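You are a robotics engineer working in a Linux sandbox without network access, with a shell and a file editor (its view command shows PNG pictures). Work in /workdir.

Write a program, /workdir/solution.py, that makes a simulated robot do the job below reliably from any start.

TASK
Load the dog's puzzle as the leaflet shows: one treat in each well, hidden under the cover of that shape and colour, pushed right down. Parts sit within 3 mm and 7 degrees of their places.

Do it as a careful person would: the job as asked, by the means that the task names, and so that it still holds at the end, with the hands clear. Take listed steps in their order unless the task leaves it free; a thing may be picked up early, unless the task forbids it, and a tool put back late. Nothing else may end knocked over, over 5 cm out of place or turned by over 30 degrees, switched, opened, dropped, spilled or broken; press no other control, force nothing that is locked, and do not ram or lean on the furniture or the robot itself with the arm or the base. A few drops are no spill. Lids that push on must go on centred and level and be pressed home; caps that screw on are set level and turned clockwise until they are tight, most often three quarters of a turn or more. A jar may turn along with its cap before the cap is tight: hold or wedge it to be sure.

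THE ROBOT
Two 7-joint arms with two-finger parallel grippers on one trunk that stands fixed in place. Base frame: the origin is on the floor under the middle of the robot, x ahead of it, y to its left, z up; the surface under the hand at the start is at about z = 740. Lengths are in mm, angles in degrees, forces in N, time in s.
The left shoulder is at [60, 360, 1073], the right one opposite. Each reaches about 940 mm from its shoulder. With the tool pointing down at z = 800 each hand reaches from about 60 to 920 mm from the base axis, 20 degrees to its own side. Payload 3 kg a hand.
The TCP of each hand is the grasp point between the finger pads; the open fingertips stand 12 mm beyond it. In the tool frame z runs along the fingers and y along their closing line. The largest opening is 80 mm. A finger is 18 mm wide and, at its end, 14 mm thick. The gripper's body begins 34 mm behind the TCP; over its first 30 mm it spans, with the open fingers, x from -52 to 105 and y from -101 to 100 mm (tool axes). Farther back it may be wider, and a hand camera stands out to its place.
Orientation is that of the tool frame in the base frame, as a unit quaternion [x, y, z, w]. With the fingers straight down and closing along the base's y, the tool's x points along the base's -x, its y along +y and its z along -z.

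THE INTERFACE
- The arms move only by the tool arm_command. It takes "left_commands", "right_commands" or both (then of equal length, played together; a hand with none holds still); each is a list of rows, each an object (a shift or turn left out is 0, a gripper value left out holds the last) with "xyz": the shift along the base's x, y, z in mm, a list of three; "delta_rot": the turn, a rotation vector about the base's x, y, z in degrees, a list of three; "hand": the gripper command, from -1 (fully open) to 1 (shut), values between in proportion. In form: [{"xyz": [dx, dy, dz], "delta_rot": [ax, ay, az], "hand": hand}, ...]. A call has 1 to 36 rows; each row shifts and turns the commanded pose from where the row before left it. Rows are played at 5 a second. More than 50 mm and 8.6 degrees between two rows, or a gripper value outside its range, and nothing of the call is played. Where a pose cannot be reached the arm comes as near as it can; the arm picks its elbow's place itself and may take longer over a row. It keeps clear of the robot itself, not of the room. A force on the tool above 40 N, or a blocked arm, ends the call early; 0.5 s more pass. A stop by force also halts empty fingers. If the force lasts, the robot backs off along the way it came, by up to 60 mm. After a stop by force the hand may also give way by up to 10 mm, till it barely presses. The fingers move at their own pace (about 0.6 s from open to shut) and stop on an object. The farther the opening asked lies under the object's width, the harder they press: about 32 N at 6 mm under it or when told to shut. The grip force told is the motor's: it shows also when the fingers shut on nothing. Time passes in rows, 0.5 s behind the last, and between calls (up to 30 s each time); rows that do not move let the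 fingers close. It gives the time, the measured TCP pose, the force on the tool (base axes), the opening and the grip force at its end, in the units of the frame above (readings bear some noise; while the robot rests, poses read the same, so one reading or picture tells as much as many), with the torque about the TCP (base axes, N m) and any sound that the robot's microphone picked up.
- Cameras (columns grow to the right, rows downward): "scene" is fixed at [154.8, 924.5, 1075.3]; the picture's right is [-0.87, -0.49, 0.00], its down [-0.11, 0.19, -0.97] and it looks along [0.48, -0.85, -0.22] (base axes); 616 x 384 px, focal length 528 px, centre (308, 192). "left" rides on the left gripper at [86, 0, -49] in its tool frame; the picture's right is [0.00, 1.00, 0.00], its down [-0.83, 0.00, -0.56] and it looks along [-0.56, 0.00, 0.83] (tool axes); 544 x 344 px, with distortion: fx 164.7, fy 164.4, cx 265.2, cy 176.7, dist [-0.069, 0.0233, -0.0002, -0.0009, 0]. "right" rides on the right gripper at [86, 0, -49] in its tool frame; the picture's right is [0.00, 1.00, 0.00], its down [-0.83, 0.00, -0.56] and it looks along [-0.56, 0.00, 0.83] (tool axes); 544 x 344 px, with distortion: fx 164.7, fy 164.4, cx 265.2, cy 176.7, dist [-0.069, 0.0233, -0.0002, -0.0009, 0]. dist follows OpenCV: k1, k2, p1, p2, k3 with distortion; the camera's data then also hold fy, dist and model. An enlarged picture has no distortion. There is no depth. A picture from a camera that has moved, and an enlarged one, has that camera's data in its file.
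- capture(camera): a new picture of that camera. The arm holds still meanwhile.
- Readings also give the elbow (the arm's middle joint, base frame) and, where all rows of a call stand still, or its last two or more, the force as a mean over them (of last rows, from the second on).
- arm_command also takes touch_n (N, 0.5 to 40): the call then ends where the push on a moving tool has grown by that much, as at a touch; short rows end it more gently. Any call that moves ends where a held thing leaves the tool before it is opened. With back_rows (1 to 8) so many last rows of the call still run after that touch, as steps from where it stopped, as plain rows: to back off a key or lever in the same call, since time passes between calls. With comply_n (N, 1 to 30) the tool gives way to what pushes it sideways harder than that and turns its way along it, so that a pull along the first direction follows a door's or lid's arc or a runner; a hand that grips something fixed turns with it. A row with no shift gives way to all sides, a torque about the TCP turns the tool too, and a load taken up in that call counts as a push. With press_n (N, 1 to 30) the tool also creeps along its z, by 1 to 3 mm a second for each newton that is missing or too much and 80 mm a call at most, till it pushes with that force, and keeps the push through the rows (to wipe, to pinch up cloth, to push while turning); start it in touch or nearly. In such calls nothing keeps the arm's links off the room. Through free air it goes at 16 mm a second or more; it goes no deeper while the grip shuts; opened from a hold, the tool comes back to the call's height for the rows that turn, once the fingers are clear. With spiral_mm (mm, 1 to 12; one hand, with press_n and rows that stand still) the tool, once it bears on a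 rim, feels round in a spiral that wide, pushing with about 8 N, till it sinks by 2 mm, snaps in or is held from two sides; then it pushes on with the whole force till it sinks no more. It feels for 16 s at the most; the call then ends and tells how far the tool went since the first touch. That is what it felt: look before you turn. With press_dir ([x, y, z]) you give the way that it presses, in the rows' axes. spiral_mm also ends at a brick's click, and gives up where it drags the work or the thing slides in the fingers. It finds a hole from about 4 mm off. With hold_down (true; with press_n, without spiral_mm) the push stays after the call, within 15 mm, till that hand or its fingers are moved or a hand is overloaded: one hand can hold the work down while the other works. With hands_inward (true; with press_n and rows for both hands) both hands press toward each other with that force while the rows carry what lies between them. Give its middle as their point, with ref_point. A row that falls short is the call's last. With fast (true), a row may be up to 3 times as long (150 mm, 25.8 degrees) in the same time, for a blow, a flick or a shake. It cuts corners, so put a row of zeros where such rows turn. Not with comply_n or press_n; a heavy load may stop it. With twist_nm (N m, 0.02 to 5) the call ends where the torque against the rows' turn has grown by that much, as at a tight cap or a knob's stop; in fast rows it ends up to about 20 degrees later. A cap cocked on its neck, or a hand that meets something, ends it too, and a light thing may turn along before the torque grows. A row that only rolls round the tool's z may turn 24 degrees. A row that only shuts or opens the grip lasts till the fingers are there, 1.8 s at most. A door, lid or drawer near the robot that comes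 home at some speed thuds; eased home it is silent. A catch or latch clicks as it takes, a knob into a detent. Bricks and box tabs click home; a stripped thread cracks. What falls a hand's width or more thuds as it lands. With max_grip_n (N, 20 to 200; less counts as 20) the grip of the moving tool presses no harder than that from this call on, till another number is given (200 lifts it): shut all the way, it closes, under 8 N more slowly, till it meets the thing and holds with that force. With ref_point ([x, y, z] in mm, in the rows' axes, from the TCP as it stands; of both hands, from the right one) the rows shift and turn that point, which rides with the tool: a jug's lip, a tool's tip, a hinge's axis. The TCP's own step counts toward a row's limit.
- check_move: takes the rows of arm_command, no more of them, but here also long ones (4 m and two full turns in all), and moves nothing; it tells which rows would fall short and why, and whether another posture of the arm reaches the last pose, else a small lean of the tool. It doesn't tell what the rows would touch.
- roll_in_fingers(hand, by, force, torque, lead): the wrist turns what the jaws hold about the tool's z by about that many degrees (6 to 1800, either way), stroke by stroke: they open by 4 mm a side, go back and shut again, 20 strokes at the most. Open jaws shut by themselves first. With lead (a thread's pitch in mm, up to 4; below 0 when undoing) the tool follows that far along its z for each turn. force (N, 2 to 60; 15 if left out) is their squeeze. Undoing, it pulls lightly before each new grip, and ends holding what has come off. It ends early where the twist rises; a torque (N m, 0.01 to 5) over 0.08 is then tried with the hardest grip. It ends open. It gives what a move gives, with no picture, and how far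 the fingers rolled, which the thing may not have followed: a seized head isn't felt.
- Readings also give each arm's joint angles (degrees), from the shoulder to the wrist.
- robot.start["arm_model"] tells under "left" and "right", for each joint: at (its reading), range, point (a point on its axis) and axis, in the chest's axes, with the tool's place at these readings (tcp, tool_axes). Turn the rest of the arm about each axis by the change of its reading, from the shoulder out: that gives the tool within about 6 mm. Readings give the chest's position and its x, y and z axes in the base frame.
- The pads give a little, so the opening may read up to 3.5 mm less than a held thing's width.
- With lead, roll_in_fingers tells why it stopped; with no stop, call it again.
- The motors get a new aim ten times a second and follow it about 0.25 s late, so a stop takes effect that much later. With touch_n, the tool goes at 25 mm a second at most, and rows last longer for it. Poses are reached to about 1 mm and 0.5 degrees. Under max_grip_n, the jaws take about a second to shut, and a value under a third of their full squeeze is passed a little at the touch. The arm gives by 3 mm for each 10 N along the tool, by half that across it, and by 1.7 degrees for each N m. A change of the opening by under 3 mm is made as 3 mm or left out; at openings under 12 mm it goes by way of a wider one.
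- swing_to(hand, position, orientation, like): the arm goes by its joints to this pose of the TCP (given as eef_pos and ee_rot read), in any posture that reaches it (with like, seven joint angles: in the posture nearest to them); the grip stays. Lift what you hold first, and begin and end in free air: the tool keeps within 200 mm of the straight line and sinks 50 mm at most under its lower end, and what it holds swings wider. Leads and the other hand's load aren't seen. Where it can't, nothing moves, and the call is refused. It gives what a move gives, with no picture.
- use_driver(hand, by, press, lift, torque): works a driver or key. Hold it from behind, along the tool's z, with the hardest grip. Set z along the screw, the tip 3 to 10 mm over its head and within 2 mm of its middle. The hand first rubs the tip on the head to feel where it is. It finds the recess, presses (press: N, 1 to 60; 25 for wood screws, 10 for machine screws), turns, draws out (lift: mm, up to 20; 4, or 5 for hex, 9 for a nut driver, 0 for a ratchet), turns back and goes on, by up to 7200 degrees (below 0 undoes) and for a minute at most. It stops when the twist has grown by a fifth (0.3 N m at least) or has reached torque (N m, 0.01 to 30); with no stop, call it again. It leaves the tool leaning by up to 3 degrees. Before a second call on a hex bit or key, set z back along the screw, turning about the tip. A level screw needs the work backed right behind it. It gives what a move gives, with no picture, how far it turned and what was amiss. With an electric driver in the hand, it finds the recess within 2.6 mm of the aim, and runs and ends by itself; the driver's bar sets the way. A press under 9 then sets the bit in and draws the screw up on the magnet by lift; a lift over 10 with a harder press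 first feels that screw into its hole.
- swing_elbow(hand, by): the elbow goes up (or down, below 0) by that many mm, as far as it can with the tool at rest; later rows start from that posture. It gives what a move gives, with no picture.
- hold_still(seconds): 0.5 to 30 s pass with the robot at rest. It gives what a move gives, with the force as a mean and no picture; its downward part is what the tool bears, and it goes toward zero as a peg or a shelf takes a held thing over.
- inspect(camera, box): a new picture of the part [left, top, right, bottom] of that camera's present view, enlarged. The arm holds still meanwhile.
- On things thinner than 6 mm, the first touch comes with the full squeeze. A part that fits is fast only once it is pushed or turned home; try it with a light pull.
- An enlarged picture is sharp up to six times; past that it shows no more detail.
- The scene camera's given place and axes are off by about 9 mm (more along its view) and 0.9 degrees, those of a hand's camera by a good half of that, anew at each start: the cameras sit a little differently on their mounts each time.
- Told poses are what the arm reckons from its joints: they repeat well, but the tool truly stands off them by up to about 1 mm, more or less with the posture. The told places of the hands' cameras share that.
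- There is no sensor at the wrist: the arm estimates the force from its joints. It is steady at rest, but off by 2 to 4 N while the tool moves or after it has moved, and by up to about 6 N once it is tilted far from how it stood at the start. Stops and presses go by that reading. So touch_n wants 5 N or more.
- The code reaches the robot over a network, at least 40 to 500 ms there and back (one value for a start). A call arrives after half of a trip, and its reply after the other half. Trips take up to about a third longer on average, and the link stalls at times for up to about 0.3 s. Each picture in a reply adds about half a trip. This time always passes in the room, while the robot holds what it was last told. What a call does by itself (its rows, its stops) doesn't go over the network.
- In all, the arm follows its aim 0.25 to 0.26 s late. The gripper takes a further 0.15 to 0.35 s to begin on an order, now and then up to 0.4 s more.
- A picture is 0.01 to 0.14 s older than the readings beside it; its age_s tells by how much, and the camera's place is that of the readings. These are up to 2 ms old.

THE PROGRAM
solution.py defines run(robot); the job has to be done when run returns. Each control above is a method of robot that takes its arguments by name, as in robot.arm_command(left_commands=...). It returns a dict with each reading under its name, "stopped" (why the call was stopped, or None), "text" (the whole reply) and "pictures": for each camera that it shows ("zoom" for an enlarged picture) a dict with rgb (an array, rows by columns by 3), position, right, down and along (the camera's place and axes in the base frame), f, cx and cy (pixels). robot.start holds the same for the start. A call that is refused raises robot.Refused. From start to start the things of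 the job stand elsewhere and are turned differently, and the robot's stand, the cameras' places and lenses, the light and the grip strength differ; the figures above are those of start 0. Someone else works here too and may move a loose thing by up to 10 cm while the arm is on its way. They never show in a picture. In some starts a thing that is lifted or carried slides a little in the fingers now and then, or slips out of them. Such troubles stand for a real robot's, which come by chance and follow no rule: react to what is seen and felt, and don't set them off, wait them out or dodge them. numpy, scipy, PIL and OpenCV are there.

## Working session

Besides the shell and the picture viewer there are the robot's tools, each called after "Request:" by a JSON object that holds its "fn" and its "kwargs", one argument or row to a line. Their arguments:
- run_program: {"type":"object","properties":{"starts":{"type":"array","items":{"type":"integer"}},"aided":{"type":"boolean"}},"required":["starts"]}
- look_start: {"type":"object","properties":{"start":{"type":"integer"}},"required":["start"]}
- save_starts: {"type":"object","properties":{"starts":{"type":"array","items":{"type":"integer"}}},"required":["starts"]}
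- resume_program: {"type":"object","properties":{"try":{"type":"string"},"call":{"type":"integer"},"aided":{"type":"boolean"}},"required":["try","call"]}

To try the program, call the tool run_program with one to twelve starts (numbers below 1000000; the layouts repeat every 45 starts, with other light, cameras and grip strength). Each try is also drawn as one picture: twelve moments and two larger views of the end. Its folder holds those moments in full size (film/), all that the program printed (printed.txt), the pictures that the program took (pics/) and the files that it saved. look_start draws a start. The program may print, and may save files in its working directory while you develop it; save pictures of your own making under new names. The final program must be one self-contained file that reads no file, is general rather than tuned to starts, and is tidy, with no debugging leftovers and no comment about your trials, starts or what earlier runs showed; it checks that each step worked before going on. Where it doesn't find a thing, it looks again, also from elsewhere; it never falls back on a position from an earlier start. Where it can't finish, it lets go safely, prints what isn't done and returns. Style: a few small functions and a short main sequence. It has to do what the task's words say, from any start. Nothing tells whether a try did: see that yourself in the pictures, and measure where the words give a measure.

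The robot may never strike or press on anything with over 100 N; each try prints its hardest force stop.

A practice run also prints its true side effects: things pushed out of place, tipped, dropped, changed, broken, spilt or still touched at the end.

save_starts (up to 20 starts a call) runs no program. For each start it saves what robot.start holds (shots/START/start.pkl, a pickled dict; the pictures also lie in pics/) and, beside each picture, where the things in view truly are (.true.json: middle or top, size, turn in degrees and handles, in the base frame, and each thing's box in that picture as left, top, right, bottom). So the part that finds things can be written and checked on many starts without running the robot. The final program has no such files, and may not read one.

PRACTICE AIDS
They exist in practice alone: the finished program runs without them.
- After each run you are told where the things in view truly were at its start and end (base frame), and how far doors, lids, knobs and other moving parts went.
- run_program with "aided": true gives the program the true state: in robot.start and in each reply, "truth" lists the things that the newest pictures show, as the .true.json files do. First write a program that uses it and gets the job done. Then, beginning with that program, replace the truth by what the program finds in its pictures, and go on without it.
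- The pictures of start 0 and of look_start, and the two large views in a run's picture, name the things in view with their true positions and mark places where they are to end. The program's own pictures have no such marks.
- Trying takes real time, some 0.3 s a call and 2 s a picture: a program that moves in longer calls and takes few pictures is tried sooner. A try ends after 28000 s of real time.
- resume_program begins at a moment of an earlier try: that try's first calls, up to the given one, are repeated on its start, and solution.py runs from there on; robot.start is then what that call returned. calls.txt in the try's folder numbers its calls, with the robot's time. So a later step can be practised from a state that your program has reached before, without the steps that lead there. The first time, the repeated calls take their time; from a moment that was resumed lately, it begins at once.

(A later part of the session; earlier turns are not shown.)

```bash
cd /workdir && cat src/d_job.py
```

```text
# ---------------------------------------------------------------- looking the table over

VIEWPOINTS = [(0, 470, 330), (0, 610, 200), (1, 600, -170), (1, 460, -90),
              (0, 430, 90), (0, 580, 540), (1, 520, -380), (0, 700, 30)]


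def views(scene):
    """Yields an arm and its picture from one viewpoint after the other."""
    for index, x, y in VIEWPOINTS:
        arm = scene.arms[index]
        travel(scene, arm, [x, y, LOOKOUT, 0, 0])
        yield arm, arm.look()


def go_over_board(scene, arm, twist):
    offset = scene.board[:2, 3] - arm.shoulder[:2]
    spot = arm.shoulder[:2] + offset * min(1, 680 / np.linalg.norm(offset))
    travel(scene, arm, [*spot, 950, arm.bearing(spot) + arm.side * (twist - 25), 0])


def calibrate_camera(scene, arm):
    """Looks at the board from three sides, to correct both the camera's mount and the board's pose."""
    pictures = []
    for twist in (70, 0, -70):
        go_over_board(scene, arm, twist)
        pictures.append(arm.look(moved(scene.board, prism(np.zeros((1, 2)), [(5, 135)]))))
    correction, board, match = calibrate(pictures, scene.board)
    if match < 0.5:
        raise Setback("the wells can't be made out")
    arm.correction, scene.board = correction, board


def table_like(picture):
    logs = cv2.medianBlur(np.log(picture.rgb.mean(axis=2) + 8), 3)
    grey = np.abs(picture.chroma) < 0.2
    usual = np.nanmedian(picture.spread(np.where(grey, logs, np.nan), level(TABLE))[30:150, 150:350])
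    return grey & (np.abs(logs - usual) < 0.3)


def map_table(scene):
    """Finds the board, the leaflets and the parts, and tells bare table from clutter."""
    seen = []
    for view in views(scene):
        seen.append(view)
        pictures = [picture for _, picture in seen]
        if len(seen) >= 4 and (board := spot_board(pictures)) is not None:
            break
    else:
        raise Setback("the board is nowhere to be seen")
    scene.board, scene.loose = board, []
    for arm in reversed(scene.arms):
        calibrate_camera(scene, arm)
    for arm, picture in seen:
        picture.correct(arm.correction)
    scene.leaflets = spot_leaflets(pictures, scene.board)
    find_parts(scene)
    coloured = seen_mean([p.spread(np.abs(p.chroma) > 0.3, level(TABLE + 15)) for p in pictures]) > 0.9
    scene.clutter = coloured & (grown(scene.heights(), 21) <= TABLE)
    scene.bare = seen_mean([picture.spread(table_like(picture), level(TABLE)) for picture in pictures]) > 0.6
    scene.mapped = True


def guess_parts(scene, picture):
    """Blobs that have the colour and the size of a missing part."""
    ground, taken = tops([moved(scene.board, SLAB)]), grown(scene.heights(), 6) > RIM + 11
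    return [Part(name, upright(*GRID[cell], max(ground[cell], TRAY if name == "treat" else TABLE) + kind.half))
            for name, kind in KINDS.items() if scene.missing(name)
            for cell in islice(peaks(spot_parts(picture, name, ground) * ~taken, 0.3, 2 * kind.half), 12)]


def wanted(scene, part, ruled_out=()):
    known = [other for other in [*scene.parts(), *ruled_out] if other.name == part.name]
    return scene.missing(part.name) and all(apart(part.pose, other.pose) > 14 for other in known)


def foreground(scene, picture, centre):
    """The known things that could hide some of a part with that centre."""
    eye = picture.eye(np.eye(4))
    for points in [moved(scene.board, SLAB), *map(scene.rim, WELLS), *map(points_of, scene.parts())]:
        nearest = points[np.linalg.norm((points - centre)[:, :2], axis=1).argmin()]
        if points[:, 2].max() > centre[2] - 5 and (eye - nearest)[:2] @ (nearest - centre)[:2] > 0:
            yield points


def examine(scene, guess):
    """Looks at a part from as many sides as an arm can get to. Returns its pose, whichever way up, and the match."""
    planner, centre = Planner(scene, guess), guess.pose[:3, 3]

    def aims(arm):
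        for twist in (-130, -45, 45, 130):
            yaw = arm.bearing(centre) - 45 * arm.side + twist
            options = [(*centre[:2] - back * heading(yaw), HOVER + 5, yaw, 0) for back in (80, 40, 120, 0, 170)]
            yield from islice((aim for aim in options if planner.strain(arm, 80, *aim) < np.inf), 1)

    arm = max(scene.arms, key=lambda arm: len(list(aims(arm))) + arm.side * centre[1] / 5000)
    pictures = []
    for aim in aims(arm):
        travel(scene, arm, aim)
        arm.set_gap(80)
        pictures.append(picture := arm.look(around(points_of(guess), 26)))
        picture.foreground = list(foreground(scene, picture, centre))
    own_rim = [scene.rim(guess.name)] if guess.name in WELLS else []
    return fit_fallen(pictures, guess.name, guess.pose, own_rim) if pictures else (guess.pose, 0)


def find_parts(scene):
    """Goes from viewpoint to viewpoint until every part that is still to be loaded has been measured."""
    ruled_out = []
    for arm, picture in views(scene):
        guesses = guess_parts(scene, picture)
        for guess in guesses:
            if wanted(scene, guess) and guess.name not in scene.handled - {"treat"}:
                pose, match = fit_standing(arm.look(around(points_of(guess), 18)), guess.name, guess.pose)
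                if match > 0.7 and wanted(scene, Part(guess.name, pose)):
                    scene.loose.append(Part(guess.name, pose))
        for guess in guesses:
            is_clutter = scene.clutter[tuple(cells(guess.pose[:2, 3]))]
            if wanted(scene, guess, ruled_out) and guess.name in scene.handled and not is_clutter:
                pose, match = examine(scene, guess)
                if match > 0.4 and wanted(scene, Part(guess.name, pose)):
                    scene.loose.append(Part(guess.name, pose, examined=True))
                ruled_out.append(guess)
        if not any(map(scene.missing, KINDS)):
            break


# ---------------------------------------------------------------- measuring and checking

def glare(picture, part):
    """A cover's upper half, where it is seen at so flat an angle that it mirrors the room."""
    eye = picture.eye(upright(*part.pose[:3, 3]))
    points = points_of(part) - part.pose[:3, 3]
    flat = part.name != "treat" and eye[2] - KINDS[part.name].half < np.hypot(*eye[:2])
    return [points[points[:, 2] > 0] * [1.05, 1.05, 1] + part.pose[:3, 3]] if flat else []


def measure(picture, part, sigma=(6, 6, 2, 0.2, 0.2, 8), axes=np.eye(4), in_the_way=()):
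    """The part as this picture shows it near the pose where it is expected, or None."""
    pose = part.pose
    for reaches in ([14, 8], [4, 2, 1.5]):
        hidden = [*in_the_way, *glare(picture, Part(part.name, pose))]
        pose, match = fit([picture], [(part.name, KINDS[part.name].solid)], pose, sigma, reaches, axes, hidden)
    return Part(part.name, pose) if match > 0.5 else None


def remeasure(scene, arm, part):
    if part.examined:
        return part
    picture = arm.look(around(points_of(part), 16))
    if not (seen := measure(picture, part)):
        raise Setback(f"the {KINDS[part.name].label} is not where it was")
    if part.name != "treat" and hollow_below([picture], part.name, seen.pose) < -0.15:
        scene.handled.add(part.name)
        raise Setback(f"the {KINDS[part.name].label} is the wrong way up")
    scene.loose = [seen if other is part else other for other in scene.loose]
    return seen


def measure_well(scene, picture, well, in_the_way=()):
    """The pose of the well's floor as this picture shows it, or None."""
    pose, match = fit([picture], [(well, KINDS[well].rim)], scene.floor(well), [4, 4, 0.7, 0.1, 0.1, 0.7],
                      [10, 5, 3, 2, 1.5], in_the_way=in_the_way)
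    return pose if match > 0.4 else None


def misfit(picture, name, floor, in_the_way):
    """The x, y and yaw by which the picture shows a part to be off its seat on that floor, or None."""
    expected = Part(name, floor @ upright(0, 0, KINDS[name].half))
    seen = measure(picture, expected, (6, 6, 0.2, 0.2, 0.2, 8 if name == "treat" else 1), in_the_way=in_the_way)
    return seen and (*(seen.pose - floor)[:2, 3], wrap(yaw_of(seen.pose) - yaw_of(floor), 90))


def within(error, slack):
    return error is not None and np.hypot(*error[:2]) < slack and abs(error[2]) < 2 + 1.5 * slack


def look_into(scene, arm, name, well):
    """Looks at a well from where the arm stands, and returns the misfit of that part in it."""
    part, rim = points_of(Part(name, scene.seat(name, well))), scene.rim(well)
    picture = arm.look(around(np.vstack([rim, part]), 10))
    covers = [points_of(other) for other in scene.parts() if other.name != "treat"]
    floor = measure_well(scene, picture, well, [part, *covers])
    return None if floor is None else misfit(picture, name, floor, [rim] * (name == well))


def review(scene):
    """Looks at the loaded wells once more, from up to three sides, and takes back the steps that no longer hold."""
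    arm, covers = scene.arms[0], [part for part in scene.parts() if part.name != "treat"]
    doubts = [(name, well) for name, well in sorted(scene.loaded)
              if name != "treat" or all(apart(cover.pose, scene.floor(well)) > 55 for cover in covers)]
    for twist in (0, 70, -70):
        if doubts:
            go_over_board(scene, arm, twist)
            doubts = [(name, well) for name, well in doubts
                      if not within(look_into(scene, arm, name, well), 2.2 if name == "treat" else 5)]
    scene.loaded -= set(doubts)


# ---------------------------------------------------------------- handling the parts

def drag(scene, part):
    """Draws a part that can't be gripped where it is toward open table."""
    if not (route := plan_drag(scene, part)):
        raise Setback(f"the {KINDS[part.name].label} is out of reach")
    arm = route.arm
    travel(scene, arm, at_height(route.start, max(route.start[2] + 45, HOVER)))
    arm.set_gap(80)
    scene.handled.add(part.name)
    lower(arm, route.start, route.start[2] - 2)
    depth = arm.aim[2] - 2
    arm.move(at_height(route.start, depth), at_height(route.end, depth), stride=4, touch_n=20)
    raise Setback(f"the {KINDS[part.name].label} could not be gripped where it was and has been drawn aside")


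def pick(scene, part, seat):
    """Grips the part, measuring it anew from over it and before the fingers close. Returns the route to take."""
    for _ in range(3):
        route, expected = plan(scene, part, seat) or drag(scene, part), part.pose
        arm, gap = route.arm, opening(part, route.grip)
        travel(scene, arm, at_height(taking_aim(part.pose, route.grip), HOVER))
        arm.set_gap(gap)
        part = remeasure(scene, arm, part)
        if apart(part.pose, expected) < 8:
            break
    aim = taking_aim(part.pose, route.grip)
    arm.go(at_height(aim, HOVER), at_height(aim, aim[2] + 45), stride=25)
    arm.go(aim, stride=8, touch_n=9)
    part = remeasure(scene, arm, part)
    aim = taking_aim(part.pose, route.grip)
    if np.linalg.norm(aim[:3] - arm.aim[:3]) > 1.5:
        arm.go(aim, stride=2, touch_n=9)
    arm.shut()
    scene.handled.add(part.name)
    if abs(arm.gap - width(part.name, route.grip.turn)) > 8:
        arm.set_gap(gap)
        raise Setback(f"the fingers did not get hold of the {KINDS[part.name].label}")
    arm.held, arm.taken_from = Part(part.name, np.linalg.inv(grip_pose(part.pose, route.grip)) @ part.pose), part.pose
    scene.loose = [other for other in scene.loose if other is not part]
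    return route


def in_hand(arm):
    return Part(arm.held.name, arm.tool @ arm.held.pose)


def aim_for(arm, goal):
    """The aim that brings the held part to the goal."""
    aim = aim_of(goal @ np.linalg.inv(arm.held.pose))
    aim[:3] += (goal - tool_pose(aim) @ arm.held.pose)[:3, 3]
    return aim


def lower(arm, aim, z):
    """Goes down over the aim to that height, or until the held part touches."""
    arm.go(at_height(aim, arm.aim[2]), at_height(aim, aim[2] + 22), stride=15)
    arm.move(at_height(aim, z), stride=1.5, touch_n=6)


def release(arm, rise):
    arm.set_gap(arm.gap + 14)
    arm.lift(arm.aim[2] + rise)


def set_down(scene, arm, goal):
    name, aim = arm.held.name, aim_for(arm, goal)
    travel(scene, arm, at_height(aim, aim[2] + 45))
    lower(arm, aim, aim[2] - 4)
    release(arm, 80)
    scene.loose.append(Part(name, goal))


def spare_place(scene, arm):
    """A pose on the bare table for the held part, the same way up as it was taken; else the one it came from."""
    planner, rest = Planner(scene, in_hand(arm)), arm.taken_from.copy()
    rest[:3, 3] = 0, 0, TABLE - (KINDS[arm.held.name].solid @ rest[2, :3]).min()
    goals = [upright(*spot, 0, yaw) @ rest for spot in scene.free_spots(None) for yaw in range(0, 360, 30)]
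    strains = [planner.strain(arm, round(arm.gap) + 14, *aim_for(arm, goal)) for goal in goals]
    return goals[np.argmin(strains)] if np.isfinite(strains).any() else arm.taken_from


def line_up(scene, arm, well, goal):
    """Carries the held part over its well and measures both. Returns the picture, the well's floor and the aim."""
    name, aim = arm.held.name, aim_for(arm, goal)
    travel(scene, arm, at_height(aim, max(HOVER, aim[2] + 5.2 * KINDS[name].half)))
    picture = arm.look(np.vstack([around(points_of(in_hand(arm)), 3), around(scene.rim(well), 8)]))
    if not (seen := measure(picture, in_hand(arm), (4, 0.7, 3, 0.7, 4, 1), axes=arm.tool)):
        raise Setback(f"the {KINDS[name].label} sits badly in the fingers")
    arm.held = Part(name, np.linalg.inv(arm.tool) @ seen.pose)
    if (floor := measure_well(scene, picture, well, [points_of(seen)])) is None:
        scene.mapped = False
        raise Setback(f"the {well} well is not where it was")
    seats = alike(name, floor @ upright(0, 0, KINDS[name].half))
    return picture, floor, aim_for(arm, min(seats, key=lambda seat: abs(wrap(yaw_of(seat) - yaw_of(goal)))))


def slide(arm, aim, shift):
    """Takes the treat again where the hand let go of it, and slides it over the well's floor."""
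    arm.go(at_height(aim, aim[2] + 14), stride=25)
    arm.go(aim, stride=4, touch_n=9)
    arm.shut()
    arm.move(arm.aim + [*shift, 0, 0, 0], stride=1, touch_n=9)


def put_treat(scene, arm, well, goal):
    _, _, aim = line_up(scene, arm, well, goal)
    lower(arm, aim, depth := max(aim[2] - 0.7, RIM + 13.5))
    if arm.aim[2] > depth + 7:
        raise Setback(f"something is in the way in the {well} well")
    for slack in (1, 1.2, 1.5, 1.8):
        aim = at_height(arm.aim, depth)
        release(arm, 68)
        if within(error := look_into(scene, arm, "treat", well), slack):
            return
        if slack == 1.8 or not within(error, 5):
            raise Setback(f"the treat is not squarely in the {well} well")
        slide(arm, aim, -np.array(error[:2]))


def put_cover(scene, arm, well, goal):
    for _ in range(3):
        picture, floor, aim = line_up(scene, arm, well, goal)
        if not within(misfit(picture, "treat", floor, [points_of(in_hand(arm))]), 2.8):
            scene.loaded.discard(("treat", well))
            raise Setback(f"the treat is no longer in the middle of the {well} well")
        lower(arm, aim, aim[2] - 0.7)
        if aim[2] + 1 < arm.aim[2] < aim[2] + 13:
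            arm.press(10)
        if arm.aim[2] < aim[2] + 5.5:
            release(arm, 35)
            return push_home(arm, well, floor)
    raise Setback(f"the {well} cover does not go into its well")


def push_home(arm, well, floor):
    """Presses on the cover with the closed fingertips, harder each time, until it is felt to be right down."""
    aim = np.array([*floor[:2, 3], BOARD + 2 * KINDS[well].half, *arm.aim[3:]])
    aim[:3] -= 12 * tool_pose(aim)[:3, 2] - [0, 0, 9 * abs(np.sin(np.radians(aim[4])))]
    arm.set_gap(13)
    arm.move(at_height(aim, aim[2] + 14), at_height(aim, aim[2] - 2), stride=2.5, touch_n=7)
    for force in (14, 22, 30):
        arm.press(force)
        if (high := arm.aim[2] - aim[2]) < 1.5:
            break
    arm.lift()
    if abs(high) > 2.5:
        raise Setback(f"the {well} cover is not right down")


# ---------------------------------------------------------------- the job

def load(scene, name, well):
    """Does one step of the leaflet, or brings its part nearer to where the step can be done."""
    if scene.missing(name):
        find_parts(scene)
    seat, parts = scene.seat(name, well), [part for part in scene.loose if part.name == name]
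    if not parts:
        raise Setback(f"no {KINDS[name].label} was found")
    route = pick(scene, min(parts, key=lambda part: apart(part.pose, seat)), seat)
    if apart(route.goal, seat) > 1:
        set_down(scene, route.arm, route.goal)
    else:
        (put_treat if name == "treat" else put_cover)(scene, route.arm, well, route.goal)
        scene.loaded.add((name, well))


def clear_hands(scene):
    """Puts down what a hand still holds, and raises both."""
    for arm in scene.arms:
        if arm.held:
            set_down(scene, arm, spare_place(scene, arm))
            scene.loose.pop()  # it may not be the way up that it was taken for
        arm.lift()


def recover(scene, name):
    """Makes sure of the board, of where the parts of that kind are now, and of what is in the wells."""
    clear_hands(scene)
    scene.loose = [part for part in scene.loose if part.name != name]
    (find_parts if scene.mapped else map_table)(scene)
    review(scene)


def run(robot):
    scene, tries, unsure = Scene(robot), Counter(), True
    while scene.to_do() and tries[step := scene.to_do()[0]] < TRIES:
        tries[step] += 1
        if tries[step] > 3:
            scene.handled.add(step[0])
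        try:
            if unsure:
                recover(scene, step[0])
            unsure = False
            load(scene, *scene.to_do()[0])
            if not scene.to_do():
                review(scene)
        except Setback as setback:
            print(f"Looking again: {setback}.")
            unsure = True
    with suppress(Setback):
        clear_hands(scene)
        for arm in scene.arms:
            park(scene, arm)
    for name, well in scene.to_do():
        print(f"Not done: the {KINDS[name].label} is not in the {well} well.")
```

```bash
cd /workdir && cat dev/hooks.py build.sh; cat dev/ed.py
```

```text
# ==== development hooks
import time as _time, pickle as _pickle, traceback as _tb
np.set_printoptions(suppress=True, linewidth=220, precision=1)
_P0 = [None]; _LOG = open("log.txt", "w"); _N = [0]; _R = [None]; _SHOTS = []
def _log(*a): print(*a, file=_LOG, flush=True)
def _p(m): return np.r_[m[:3, 3], yaw_of(m), tilt_of(m)]
_fit = fit
def fit(pictures, solids, pose, sigma, reaches, *a, **k):
    out, match = _fit(pictures, solids, pose, sigma, reaches, *a, **k)
    if reaches[-1] > 5: _P0[0] = pose; return out, match
    if _P0[0] is not None: pose, _P0[0] = _P0[0], None
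    who = _tb.extract_stack(limit=4)
    if who[-2].name not in ("fit_standing", "<listcomp>", "<genexpr>", "fits"):
        p = pictures[0]
        _log("   fit", who[-3].name, who[-2].name, solids[0][0], _p(pose), "d", _p(out) - _p(pose), "match %.2f" % match, "pic", p.n)
        _draw(p, [(n, moved(out, s)) for n, s in solids], "%.2f" % match)
    return out, match
def _draw(p, solids, text):
    if not hasattr(p, "im"): p.im = np.ascontiguousarray(p.rgb[..., ::-1].astype(np.uint8)); p.k = 0
    for n, s in solids:
        cv2.polylines(p.im, [cv2.convexHull((np.clip(p.pixels(s) - .5, -2000, 2000) * 16).astype(np.int32))], True, (255, 255, 255), 1, cv2.LINE_AA, 4)
    p.k += 1; cv2.putText(p.im, solids[0][0] + " " + text, (380, 18 * p.k), 0, .5, (0, 255, 255), 1)
    cv2.imwrite("o%03d.jpg" % p.n, p.im)
_fs = fit_standing
def fit_standing(picture, name, pose):
    out, match = _fs(picture, name, pose)
    _log("   standing", name, _p(pose), "->", _p(out), "match %.2f" % match, "pic", picture.n); _draw(picture, [(name, moved(out, KINDS[name].solid))], "%.2f" % match)
    return out, match
_ff = fit_fallen
def fit_fallen(pictures, name, pose, w):
    out, match = _ff(pictures, name, pose, w); _P0[0] = None
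    _log("   fallen", name, _p(pose), "->", _p(out), "match %.2f" % match, "pics", [p.n for p in pictures])
    for p in pictures: _draw(p, [(name, moved(out, KINDS[name].solid)), (name, moved(out, KINDS[name].lip if name != "treat" else CUBE))], "%.2f" % match)
    return out, match
_wi = within
def within(error, slack):
    r = _wi(error, slack); _log("   sits", None if error is None else np.array(error), slack, bool(r)); return r
_look = Arm.look
def look(self, points=None):
    p = _look(self, points); _N[0] += 1; p.n = _N[0]
    _SHOTS.append(dict(n=p.n, arm=self.name, shot=p.shot, correction=self.correction, tool=p.tool, gap=p.gap, cast=p.cast, truth=_T[0]))
    if points is None: cv2.imwrite("o%03d.jpg" % p.n, p.rgb[..., ::-1].astype(np.uint8)); _log("   wide", p.n)
    return p
Arm.look = look
_T = [None]
_cmd = Arm.command
def command(self, rows, **o):
    try: return _cmd(self, rows, **o)
    finally:
        r = self.reading; _T[0] = r.get("truth")
        _log("  %s t%.0f n%d" % (self.name[0].upper(), r["clock"], len(rows)), o or "", self.aim, "gap", self.gap, "F", r[self.name + "_ft_force"], "J", np.round(r[self.name + "_joint angles"]).astype(int), (r["stopped"] or "")[:110])
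Arm.command = command
def _trace(name, show):
    f = globals()[name]
    def g(*a, **k):
        _log(name, show(*a, **k)); return f(*a, **k)
    globals()[name] = g
_trace("load", lambda s, n, w: (n, w)); _trace("recover", lambda s, n: n); _trace("review", lambda s: ""); _trace("set_down", lambda s, a, g: _p(g)); _trace("find_parts", lambda s: "")
_trace("lower", lambda a, aim, z: (aim, round(z, 1))); _trace("push_home", lambda a, w, g: ""); _trace("slide", lambda a, aim, d: d)
_st = Arm.straighten
def straighten(self):
    _st(self); _log("STRAIGHTEN", self.name, np.round(self.reading[self.name + "_joint angles"]))
Arm.straighten = straighten
_plan = plan
def plan(scene, part, seat):
    r = _plan(scene, part, seat); _log(" plan", part.name, _p(part.pose), *((r.arm.name, tuple(r.grip), "goal", _p(r.goal), "cost %.1f" % r.cost) if r else ["NONE"])); return r
_pd = plan_drag
def plan_drag(scene, part):
    r = _pd(scene, part); _log(" plan drag", *((r.arm.name, r.start, r.end, "cost %.1f" % r.cost) if r else ["NONE"])); return r
_cal = calibrate
def calibrate(p, b):
    c, b, m = _cal(p, b); _log("calibrate", c[:3, 3], _p(b), m); return c, b, m
_si = Setback.__init__
def _init(self, m): _si(self, m); _log("SETBACK", m, "pic", _N[0])
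Setback.__init__ = _init
_sc = Scene.__init__
def _sinit(self, robot): _sc(self, robot); _R[0] = self
Scene.__init__ = _sinit
_run = run
def run(robot):
    t0 = _time.time()
    try: _run(robot)
    finally:
        s = _R[0]; _log("END", len(s.loaded), "pics", _N[0], "real", round(_time.time() - t0), "leaflets", [_p(l) for l in s.leaflets])
        _pickle.dump(dict(shots=_SHOTS, board=s.board, leaflets=s.leaflets, bare=s.bare, clutter=s.clutter), open("shots.pkl", "wb"))
#!/bin/bash
cd /workdir
cat src/[a-z]_*.py > solution.py
[ "$1" = final ] || cat dev/hooks.py >> solution.py
python3 -m py_compile solution.py && wc -l solution.py
A,B,C,D=['/workdir/src/%s.py'%n for n in ('a_see','b_arm','c_plan','d_job')]
def sub(path, old, new):
    s=open(path).read(); assert s.count(old)==1, (path, old[:70], s.count(old)); open(path,'w').write(s.replace(old,new))
def redef(path, name, new):
    """replace a top-level def (or an indented method if name starts with spaces)"""
    import re
    s=open(path).read(); ind=name[:len(name)-len(name.lstrip())]
    m=re.search(r'^%sdef %s\(.*?(?=^\n{1,2}%s\S|^\n\n\S|\Z)'%(ind,name.strip(),ind),s,re.S|re.M) if ind else re.search(r'^def %s\(.*?(?=^\n\n\S|\Z)'%name,s,re.S|re.M)
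    assert m,name
    open(path,'w').write(s[:m.start()]+new+s[m.end():])
```

Request:
{"fn": "run_program", "kwargs": {
  "starts": [30,16,21,11,20,23]
}}

```text
start 30: the program ran to its end; ended at 1361 s after 865 calls; force stops 0; side effects: none; picture: runs/019_start30/film.png
truly, at the start (base frame, mm): puzzle board middle [579.0, 229.0, 759.0], turned 8.0 degrees; dog treat middle [499.0, 473.0, 753.0], turned -73.0 degrees; red round cover middle [705.0, -54.0, 759.0], turned -137.0 degrees; dog treat middle [522.0, 427.0, 753.0], turned -70.0 degrees; blue square cover middle [909.0, 93.0, 759.0], turned -84.0 degrees; dog treat middle [557.0, 503.0, 753.0], turned -56.0 degrees; yellow hexagonal cover middle [566.0, 44.0, 759.0], turned -64.0 degrees; dog treat middle [580.0, 456.0, 753.0], turned -61.0 degrees; green oval cover middle [545.0, -80.0, 759.0], turned 129.0 degrees; dog treat middle [627.0, 509.0, 753.0], turned -73.0 degrees; purple arched cover middle [680.0, 43.0, 759.0], turned -57.0 degrees; feeder cover middle [620.0, -205.0, 754.0], turned -90.0 degrees; ant moat middle [765.0, -195.0, 753.0], turned -90.0 degrees; hanger rod middle [765.0, -290.0, 795.0], turned 90.0 degrees; treat plate middle [568.0, 479.0, 746.0], turned -63.0 degrees; nectar dish middle [640.0, -430.0, 774.0], turned -90.0 degrees
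truly, at the end (base frame, mm): puzzle board middle [579.0, 229.0, 759.0], turned 8.0 degrees; dog treat middle [635.0, 196.0, 779.0], turned -82.0 degrees; red round cover middle [479.0, 256.0, 789.0], turned -139.0 degrees; blue square cover middle [930.0, 91.0, 759.0], turned -83.0 degrees; dog treat middle [534.0, 180.0, 779.0], turned -83.0 degrees; yellow hexagonal cover middle [566.0, 44.0, 759.0], turned -64.0 degrees; dog treat middle [573.0, 269.0, 779.0], turned -83.0 degrees; green oval cover middle [545.0, -80.0, 759.0], turned 129.0 degrees; dog treat middle [667.0, 282.0, 779.0], turned -82.0 degrees; purple arched cover middle [680.0, 43.0, 759.0], turned -57.0 degrees; treat plate middle [568.0, 479.0, 746.0], turned -63.0 degrees; feeder flower middle [535.0, -665.0, 746.0], turned -67.0 degrees; feeder flower middle [605.0, -595.0, 746.0], turned -21.0 degrees; feeder flower middle [535.0, -735.0, 746.0], turned -44.0 degrees; nectar dish middle [640.0, -430.0, 774.0], turned -90.0 degrees
Looking again: the blue cover could not be gripped where it was and has been drawn aside.
Looking again: the blue cover could not be gripped where it was and has been drawn aside.
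Looking again: the blue cover is out of reach.
Looking again: the blue cover is out of reach.
Looking again: the blue cover is out of reach.
Looking again: the blue cover is out of reach.
Looking again: the blue cover is out of reach.
Looking again: the blue cover is out of reach.
Looking again: the blue cover is out of reach.
Looking again: the blue cover is out of reach.
Looking again: the blue cover is out of reach.
Looking again: the blue cover is out of reach.
Looking again: the blue cover is out of reach.
Looking again: the blue cover is out of reach.
Looking again: the blue cover is out of reach.
Looking again: the blue cover is out of reach.
Looking again: the blue cover is out of reach.
Looking again: the blue cover is out of reach.
Looking again: the blue cover is out of reach.
Looking again: the blue cover is out of reach.
Looking again: the blue cover is out of reach.
Looking again: the blue cover is out of reach.
Looking again: the blue cover is out of reach.
Looking again: the blue cover is out of reach.
Looking again: the blue cover is out of reach.
Not done: the blue cover is not in the blue well.
Not done: the yellow cover is not in the yellow well.
Not done: the purple cover is not in the purple well.
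Not done: the green cover is not in the green well.

start 16: the program ran to its end; ended at 570 s after 325 calls; force stops 1, the hardest at 40 N; side effects: none; picture: runs/019_start16/film.png
truly, at the start (base frame, mm): puzzle board middle [704.0, 203.0, 759.0], turned -93.0 degrees; dog treat middle [691.0, 495.0, 753.0], turned -102.0 degrees; red round cover middle [717.0, -30.0, 759.0], turned -20.0 degrees; dog treat middle [689.0, 443.0, 753.0], turned -98.0 degrees; blue square cover middle [859.0, -117.0, 759.0], turned -167.0 degrees; dog treat middle [756.0, 493.0, 753.0], turned -85.0 degrees; yellow hexagonal cover middle [535.0, -72.0, 759.0], turned -9.0 degrees; dog treat middle [754.0, 441.0, 753.0], turned -90.0 degrees; green oval cover middle [764.0, -167.0, 759.0], turned -71.0 degrees; dog treat middle [820.0, 465.0, 753.0], turned -102.0 degrees; purple arched cover middle [579.0, 0.0, 759.0], turned -7.0 degrees; feeder cover middle [720.0, -305.0, 754.0], turned -90.0 degrees; nectar dish middle [740.0, -530.0, 774.0], turned -90.0 degrees; hanger rod middle [865.0, -390.0, 795.0], turned 90.0 degrees; ant moat middle [865.0, -295.0, 753.0], turned -90.0 degrees; treat plate middle [755.0, 467.0, 746.0], turned -92.0 degrees
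truly, at the end (base frame, mm): puzzle board middle [704.0, 203.0, 759.0], turned -93.0 degrees; red round cover middle [750.0, 296.0, 789.0], turned -24.0 degrees; blue square cover middle [744.0, 200.0, 789.0], turned 177.0 degrees; dog treat middle [665.0, 258.0, 779.0], turned -92.0 degrees; yellow hexagonal cover middle [739.0, 106.0, 789.0], turned -33.0 degrees; green oval cover middle [665.0, 257.0, 789.0], turned -93.0 degrees; purple arched cover middle [661.0, 153.0, 789.0], turned -93.0 degrees
Looking again: the green cover slipped out of the fingers.

start 21: the program ran to its end; ended at 563 s after 311 calls; force stops 0; side effects: none; picture: runs/019_start21/film.png
truly, at the start (base frame, mm): puzzle board middle [667.0, 238.0, 759.0], turned 68.0 degrees; dog treat middle [663.0, 550.0, 753.0], turned -101.0 degrees; red round cover middle [739.0, -70.0, 759.0], turned 46.0 degrees; dog treat middle [662.0, 498.0, 753.0], turned -97.0 degrees; blue square cover middle [829.0, 16.0, 759.0], turned -42.0 degrees; dog treat middle [728.0, 549.0, 753.0], turned -84.0 degrees; yellow hexagonal cover middle [537.0, 18.0, 759.0], turned 174.0 degrees; dog treat middle [727.0, 497.0, 753.0], turned -89.0 degrees; green oval cover middle [641.0, -102.0, 759.0], turned 38.0 degrees; dog treat middle [793.0, 522.0, 753.0], turned -101.0 degrees; purple arched cover middle [748.0, 13.0, 759.0], turned -166.0 degrees; feeder cover middle [720.0, -255.0, 754.0], turned -90.0 degrees; treat plate middle [728.0, 523.0, 746.0], turned -91.0 degrees; ant moat middle [865.0, -245.0, 753.0], turned -90.0 degrees; hanger rod middle [865.0, -340.0, 795.0], turned 90.0 degrees
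truly, at the end (base frame, mm): puzzle board middle [667.0, 238.0, 759.0], turned 68.0 degrees; dog treat middle [665.0, 342.0, 779.0], turned -112.0 degrees; red round cover middle [594.0, 166.0, 789.0], turned 55.0 degrees; dog treat middle [594.0, 166.0, 779.0], turned -113.0 degrees; blue square cover middle [631.0, 254.0, 789.0], turned -22.0 degrees; dog treat middle [685.0, 175.0, 779.0], turned -113.0 degrees; yellow hexagonal cover middle [666.0, 341.0, 789.0], turned -172.0 degrees; dog treat middle [629.0, 254.0, 779.0], turned -113.0 degrees; green oval cover middle [687.0, 174.0, 789.0], turned 68.0 degrees; dog treat middle [724.0, 272.0, 779.0], turned -113.0 degrees; purple arched cover middle [725.0, 271.0, 789.0], turned 67.0 degrees; feeder flower middle [635.0, -715.0, 746.0], turned -67.0 degrees
Looking again: the treat slipped out of the fingers.
Looking again: the red cover is not where it was.

start 11: the program ran to its end; ended at 587 s after 340 calls; force stops 0; side effects: none; picture: runs/019_start11/film.png
truly, at the start (base frame, mm): puzzle board middle [708.0, 194.0, 759.0], turned -160.0 degrees; dog treat middle [672.0, 453.0, 753.0], turned -82.0 degrees; red round cover middle [885.0, -87.0, 759.0], turned -100.0 degrees; dog treat middle [688.0, 403.0, 753.0], turned -78.0 degrees; blue square cover middle [779.0, 3.0, 759.0], turned -114.0 degrees; dog treat middle [734.0, 473.0, 753.0], turned -65.0 degrees; yellow hexagonal cover middle [564.0, -63.0, 759.0], turned 150.0 degrees; dog treat middle [750.0, 423.0, 753.0], turned -70.0 degrees; green oval cover middle [618.0, -135.0, 759.0], turned -1.0 degrees; dog treat middle [804.0, 468.0, 753.0], turned -82.0 degrees; purple arched cover middle [688.0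, -26.0, 759.0], turned -138.0 degrees; feeder cover middle [720.0, -305.0, 754.0], turned -90.0 degrees
truly, at the end (base frame, mm): puzzle board middle [708.0, 194.0, 759.0], turned -160.0 degrees; red round cover middle [811.0, 189.0, 789.0], turned -107.0 degrees; blue square cover middle [722.0, 157.0, 789.0], turned -160.0 degrees; yellow hexagonal cover middle [632.0, 123.0, 789.0], turned 140.0 degrees; green oval cover middle [743.0, 251.0, 789.0], turned 24.0 degrees; dog treat middle [742.0, 252.0, 779.0], turned -70.0 degrees; purple arched cover middle [645.0, 215.0, 789.0], turned -160.0 degrees
Looking again: the green cover slipped out of the fingers.

start 20: the program ran to its end; ended at 708 s after 391 calls; force stops 0; side effects: none; picture: runs/019_start20/film.png
truly, at the start (base frame, mm): puzzle board middle [727.0, 193.0, 759.0], turned -83.0 degrees; dog treat middle [551.0, 481.0, 753.0], turned -79.0 degrees; red round cover middle [813.0, -138.0, 759.0], turned -70.0 degrees; dog treat middle [569.0, 433.0, 753.0], turned -76.0 degrees; blue square cover middle [756.0, -62.0, 759.0], turned 78.0 degrees; dog treat middle [611.0, 504.0, 753.0], turned -62.0 degrees; yellow hexagonal cover middle [399.0, 87.0, 759.0], turned -32.0 degrees; dog treat middle [630.0, 456.0, 753.0], turned -67.0 degrees; green oval cover middle [451.0, -53.0, 759.0], turned -126.0 degrees; dog treat middle [681.0, 503.0, 753.0], turned -79.0 degrees; purple arched cover middle [609.0, -75.0, 759.0], turned -149.0 degrees; feeder cover middle [670.0, -305.0, 754.0], turned -90.0 degrees; ant moat middle [815.0, -295.0, 753.0], turned -90.0 degrees; hanger rod middle [815.0, -390.0, 795.0], turned 90.0 degrees; treat plate middle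 [620.0, 480.0, 746.0], turned -69.0 degrees; nectar dish middle [690.0, -530.0, 774.0], turned -90.0 degrees
truly, at the end (base frame, mm): puzzle board middle [727.0, 193.0, 759.0], turned -83.0 degrees; dog treat middle [693.0, 138.0, 779.0], turned -83.0 degrees; red round cover middle [756.0, 292.0, 789.0], turned -99.0 degrees; dog treat middle [767.0, 198.0, 779.0], turned -84.0 degrees; blue square cover middle [768.0, 197.0, 789.0], turned 97.0 degrees; dog treat middle [680.0, 240.0, 779.0], turned -84.0 degrees; yellow hexagonal cover middle [777.0, 103.0, 789.0], turned -23.0 degrees; green oval cover middle [681.0, 240.0, 789.0], turned -83.0 degrees; dog treat middle [778.0, 104.0, 779.0], turned -83.0 degrees; purple arched cover middle [693.0, 136.0, 789.0], turned -83.0 degrees; treat plate middle [620.0, 480.0, 746.0], turned -69.0 degrees; nectar dish middle [690.0, -530.0, 774.0], turned -90.0 degrees; feeder flower middle [585.0, -765.0, 746.0], turned -67.0 degrees; feeder flower middle [655.0, -695.0, 746.0], turned -21.0 degrees
Looking again: the red cover slipped out of the fingers.
Looking again: the red cover slipped out of the fingers.
Looking again: the blue cover is not where it was.

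start 23: the program ran to its end; ended at 445 s after 267 calls; force stops 0; side effects: none; picture: runs/019_start23/film.png
truly, at the start (base frame, mm): puzzle board middle [546.0, 183.0, 759.0], turned 102.0 degrees; dog treat middle [647.0, 539.0, 753.0], turned -127.0 degrees; red round cover middle [746.0, -123.0, 759.0], turned 13.0 degrees; dog treat middle [623.0, 493.0, 753.0], turned -123.0 degrees; blue square cover middle [824.0, 5.0, 759.0], turned 106.0 degrees; dog treat middle [705.0, 509.0, 753.0], turned -110.0 degrees; yellow hexagonal cover middle [652.0, -63.0, 759.0], turned -73.0 degrees; dog treat middle [681.0, 463.0, 753.0], turned -115.0 degrees; green oval cover middle [561.0, -160.0, 759.0], turned 21.0 degrees; dog treat middle [751.0, 457.0, 753.0], turned -127.0 degrees; purple arched cover middle [733.0, 0.0, 759.0], turned -159.0 degrees; feeder cover middle [720.0, -305.0, 754.0], turned -90.0 degrees; treat plate middle [693.0, 486.0, 746.0], turned -117.0 degrees; ant moat middle [865.0, -295.0, 753.0], turned -90.0 degrees; puzzle leaflet middle [1026.0, 95.0, 873.0], turned -89.0 degrees
truly, at the end (base frame, mm): puzzle board middle [546.0, 183.0, 759.0], turned 102.0 degrees; dog treat middle [489.0, 270.0, 779.0], turned -168.0 degrees; red round cover middle [526.0, 82.0, 789.0], turned 23.0 degrees; dog treat middle [507.0, 176.0, 779.0], turned -78.0 degrees; blue square cover middle [507.0, 175.0, 789.0], turned 102.0 degrees; dog treat middle [598.0, 142.0, 779.0], turned -169.0 degrees; yellow hexagonal cover middle [489.0, 268.0, 789.0], turned -79.0 degrees; dog treat middle [526.0, 84.0, 779.0], turned -79.0 degrees; green oval cover middle [598.0, 141.0, 789.0], turned 101.0 degrees; dog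 treat middle [576.0, 244.0, 779.0], turned -168.0 degrees; purple arched cover middle [577.0, 243.0, 789.0], turned 102.0 degrees; treat plate middle [693.0, 486.0, 746.0], turned -117.0 degrees
```

```bash
cd /workdir && grep -n "load ('blue" runs/019_start30/log.txt | head -3; awk '/load \(.blue., .blue/{c++} c>=1 && c<=3' runs/019_start30/log.txt | cut -c1-230 | grep -v "wide" | head -90
```

```text
217:load ('blue', 'blue')
259:load ('blue', 'blue')
300:load ('blue', 'blue')
load ('blue', 'blue')
 plan blue [907.7  92.  759.    6.3   0. ] NONE
 plan drag left [896.3  45.  788.3 180.  -50. ] [835.7  10.  788.3 180.  -50. ] cost 80.1
  L t273 n26  [ 896.8   43.9  860.1 -180.   -50.2] gap 14.0 F [1.1, 0.3, 1.1] J [  16   72    9   49  -67   21 -110] 
  L t275 n1  [ 896.8   43.9  860.  -180.   -50.2] gap 80.0 F [1.1, 0.3, 1.1] J [  16   72    9   49  -66   21 -110] 
lower (array([896.3,  45. , 788.3, 180. , -50. ]), np.float64(786.3))
  L t276 n7  [ 896.4   44.7  811.  -179.9  -49.8] gap 80.0 F [0.7, 0.9, 0.9] J [  16   81    9   40  -65   21 -111] 
  L t280 n19 {'touch_n': 6} [ 897.9   44.8  793.4 -180.   -50.1] gap 80.0 F [1.5, 2.7, 2.0] J [  17   86    9   33  -64   22 -114] stopped in row 16 (left hand): the force on the tool changed by as much as was asked; the commanded
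  L t285 n21 {'touch_n': 20} [ 834.3   11.5  790.9 -179.9  -50.2] gap 80.0 F [1.7, 1.9, 3.3] J [ 25  69  -3  61 -78  16 -85] 
SETBACK the blue cover could not be gripped where it was and has been drawn aside pic 53
recover blue
  L t287 n5  [ 833.9   11.3  859.5 -179.9  -50.2] gap 80.0 F [0.2, 1.7, 1.2] J [ 24  60  -1  68 -75  18 -90] 
find_parts 
  L t295 n36  [ 470.6  331.9 1051.6   -0.1    0.1] gap 80.0 F [0.1, 2.4, 2.2] J [  7 -22  -3 145  -2  57   5] 
  L t296 n3  [ 470.   329.5 1050.4   -0.2    0.1] gap 80.0 F [0.9, 2.0, 2.2] J [  7 -22  -3 145  -1  57   5] 
  L t304 n31  [ 645.4  280.   864.4 -183.3    0. ] gap 80.0 F [0.7, 3.2, -0.1] J [   5   24    2  118   -2   37 -174] 
  L t309 n17  [577.1 365.1 864.3 -98.6   0.1] gap 80.0 F [-0.7, 2.5, 2.2] J [  13   15  -13  134    7   31 -104] 
  L t314 n17  [486.1 296.3 865.2  -8.3  -0. ] gap 80.0 F [-0.4, 1.3, 2.6] J [ 30   4 -21 151   3  26  -2] 
  L t319 n17  [545.5 206.3 865.8  76.4  -0.2] gap 80.0 F [-0.2, 0.1, -0.1] J [ 47  16 -28 135  14  32  84] 
   fallen blue [565. 285. 789.   0.   0.] -> [565. 285. 789.   0.  90.] match 0.00 pics [55, 56, 57, 58]
  L t325 n15  [ 610.3  200.  1049.1    0.2    0.1] gap 80.0 F [0.0, 1.1, 0.6] J [ 39   6 -24 115   3  59  14] 
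  L t329 n10  [789.6 126.8 864.5 -17.9   0.1] gap 80.0 F [0.5, 0.1, 0.2] J [ 28  55 -16  66  15  61  -7] 
   fallen blue [904.  90. 759.   0.   0.] -> [909.6  93.2 759.2   6.3   0. ] match 0.80 pics [60]
review 
  L t333 n10  [580.3 228.6 950.1 -39.2  -0.1] gap 80.0 F [-0.5, 2.2, -0.5] J [ 32   8 -18 129   3  44 -27] 
   fit look_into measure_well red [481.  256.9 770.    7.5   0. ] d [ 0.1  0.2 -0.1 -0.   0. ] match 0.98 pic 61
   fit misfit measure red [481.  257.  788.9   7.5   0. ] d [-0.6  0.3  0.   0.   0. ] match 0.67 pic 61
   sits [-0.6  0.3  0. ] 5 True
   fit look_into measure_well blue [575.1 269.3 770.    7.5   0. ] d [ 0.3 -0.2 -0.2 -0.1  0. ] match 0.94 pic 62
   fit misfit measure treat [575.4 269.1 778.8   7.4   0. ] d [-0.5  0.7 -0.  -0.1  0. ] match 1.00 pic 62
   sits [-0.5  0.7 -0.1] 2.2 True
   fit look_into measure_well green [534.3 181.2 770.    7.5   0. ] d [-0.4  0.1  0.4 -0.1  0. ] match 1.00 pic 63
   fit misfit measure treat [533.9 181.3 779.4   7.5   0. ] d [ 0.5 -0.9 -0.  -0.6  0. ] match 0.81 pic 63
   sits [ 0.5 -0.9 -0.6] 2.2 True
   fit look_into measure_well purple [637.3 195.3 770.    7.5   0. ] d [-0.8  0.4  0.1 -0.1  0. ] match 1.00 pic 64
   fit misfit measure treat [636.6 195.7 779.1   7.4   0. ] d [-0.3  0.8 -0.  -0.5  0. ] match 1.00 pic 64
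   sits [-0.3  0.8 -0.5] 2.2 True
   fit look_into measure_well yellow [669.3 281.7 770.    7.5   0. ] d [-0.6 -0.3  0.1 -0.1  0. ] match 1.00 pic 65
   fit misfit measure treat [668.7 281.4 779.1   7.4   0. ] d [-0.2  0.8 -0.  -0.1  0. ] match 1.00 pic 65
   sits [-0.2  0.8 -0.1] 2.2 True
load ('blue', 'blue')
 plan blue [909.6  93.2 759.2   6.3   0. ] NONE
 plan drag left [898.2  46.2 788.5 180.  -50. ] [837.6  11.2 788.5 180.  -50. ] cost 80.6
  L t343 n32  [ 899.6   46.5  859.9 -179.9  -50.1] gap 80.0 F [2.0, 2.0, 1.6] J [  24   72   -9   50  -43   15 -118] 
lower (array([898.2,  46.2, 788.5, 180. , -50. ]), np.float64(786.5))
  L t345 n7  [ 897.4   46.1  811.4 -180.   -49.8] gap 80.0 F [0.8, 1.9, 1.0] J [  24   80   -9   43  -42   16 -118] 
  L t349 n19 {'touch_n': 6} [ 898.3   45.8  793.3 -180.1  -50.4] gap 80.0 F [0.9, 1.9, 2.4] J [  23   85  -10   37  -41   16 -118] stopped in row 17 (left hand): the force on the tool changed by as much as was asked; the commanded
  L t354 n21 {'touch_n': 20} [ 836.7   12.2  791.1 -180.2  -49.8] gap 80.0 F [2.0, 3.3, 1.3] J [ 36  71 -23  63 -50   7 -96] 
SETBACK the blue cover could not be gripped where it was and has been drawn aside pic 65
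recover blue
  L t356 n5  [ 836.8   12.1  860.3 -180.1  -49.5] gap 80.0 F [-0.1, 1.3, 2.3] J [  35   61  -19   70  -50   10 -101] 
find_parts 
  L t364 n36  [ 470.6  329.  1048.9    0.2   -0.2] gap 80.0 F [0.1, 1.8, 3.1] J [ 32 -25 -26 145 -12  58  14] 
  L t366 n3  [ 469.5  330.  1049.5    0.1    0.2] gap 80.0 F [0.8, 0.2, 0.5] J [ 31 -25 -26 145 -13  58  14] 
  L t374 n31  [ 644.6  281.1  865.5 -183.7   -0.1] gap 80.0 F [0.2, 1.7, 0.6] J [  14   24   -6  119    5   37 -179] 
  L t378 n17  [577.2 364.8 865.4 -98.3   0.1] gap 80.0 F [-0.6, -0.4, 0.9] J [  24   16  -23  134   12   32 -108] 
  L t383 n17  [486.3 297.3 865.8  -8.8   0.1] gap 80.0 F [-0.2, 1.6, 0.0] J [ 42   4 -33 151   6  26  -5] 
  L t388 n17  [545.5 207.5 864.4  76.8  -0.4] gap 80.0 F [0.9, 1.9, 1.8] J [ 58  18 -39 135  22  33  78] 
   fallen blue [565. 285. 789.   0.   0.] -> [565. 285. 789.   0.  90.] match 0.00 pics [67, 68, 69, 70]
  L t396 n16  [ 609.8  199.5 1050.3   -0.     0.1] gap 80.0 F [0.2, 1.3, -1.5] J [ 38   6 -22 115   3  60  14] 
  L t399 n11  [814.3 125.3 864.5 -17.2   0. ] gap 80.0 F [-0.3, -0.1, 0.0] J [ 24  62 -13  52  12  67  -4] 
   fallen blue [928.  90. 759.   0.   0.] -> [930.3  91.7 759.4   6.5   0. ] match 0.76 pics [72]
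review 
  L t403 n10  [579.7 228.7 949.9 -39.    0.1] gap 80.0 F [-1.4, 1.1, 1.9] J [ 28   7 -14 129   2  44 -26] 
   fit look_into measure_well red [481.  256.9 770.    7.5   0. ] d [ 0.3  0.2 -0.1 -0.   0. ] match 0.98 pic 73
   fit misfit measure red [481.3 257.1 788.9   7.5   0. ] d [-0.6  0.3  0.  -0.  -0. ] match 0.50 pic 73
   sits [-0.6  0.3 -0. ] 5 True
   fit look_into measure_well blue [575.1 269.3 770.    7.5   0. ] d [ 0.3 -0.1 -0.1 -0.1  0. ] match 0.96 pic 74
   fit misfit measure treat [575.4 269.2 778.9   7.4   0. ] d [-0.4  0.6 -0.   0.6  0. ] match 1.00 pic 74
   sits [-0.4  0.6  0.6] 2.2 True
   fit look_into measure_well green [534.3 181.2 770.    7.5   0. ] d [-0.2  0.2  0.3 -0.   0. ] match 1.00 pic 75
   fit misfit measure treat [534.1 181.4 779.3   7.5   0. ] d [ 0.5 -0.9 -0.  -0.8  0. ] match 0.74 pic 75
   sits [ 0.5 -0.9 -0.8] 2.2 True
   fit look_into measure_well purple [637.3 195.3 770.    7.5   0. ] d [-0.6  0.6  0.1 -0.1  0. ] match 1.00 pic 76
   fit misfit measure treat [636.7 195.9 779.1   7.4   0. ] d [-0.2  0.8 -0.  -0.3  0. ] match 1.00 pic 76
   sits [-0.2  0.8 -0.3] 2.2 True
   fit look_into measure_well yellow [669.3 281.7 770.    7.5   0. ] d [-0.5 -0.1  0.1 -0.1  0. ] match 1.00 pic 77
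   fit misfit measure treat [668.8 281.6 779.1   7.4   0. ] d [-0.2  0.9 -0.  -0.   0. ] match 1.00 pic 77
   sits [-0.2  0.9 -0. ] 2.2 True
load ('blue', 'blue')
 plan blue [930.3  91.7 759.4   6.5   0. ] NONE
 plan drag NONE
SETBACK the blue cover is out of reach pic 77
recover blue
find_parts 
  L t409 n10  [ 470.1  330.  1050.1   -0.1    0. ] gap 80.0 F [-1.4, -0.3, -0.4] J [ 22 -23 -17 145  -8  58  10] 
  L t417 n31  [ 645.9  281.1  863.8 -183.2    0.3] gap 80.0 F [0.1, 1.8, 0.5] J [  19   25  -12  118    8   38 -181] 
  L t422 n17  [576.6 364.5 865.2 -98.6  -0.2] gap 80.0 F [1.7, 1.0, 0.3] J [  31   17  -30  134   16   32 -110] 
  L t427 n17  [485.4 297.3 865.   -8.7  -0. ] gap 80.0 F [0.6, 1.9, 1.3] J [ 57   6 -47 151   9  26  -7] 
  L t432 n17  [546.9 207.7 865.4  76.8  -0.2] gap 80.0 F [0.4, 0.7, -0.3] J [ 71  23 -52 134  32  36  72] 
```

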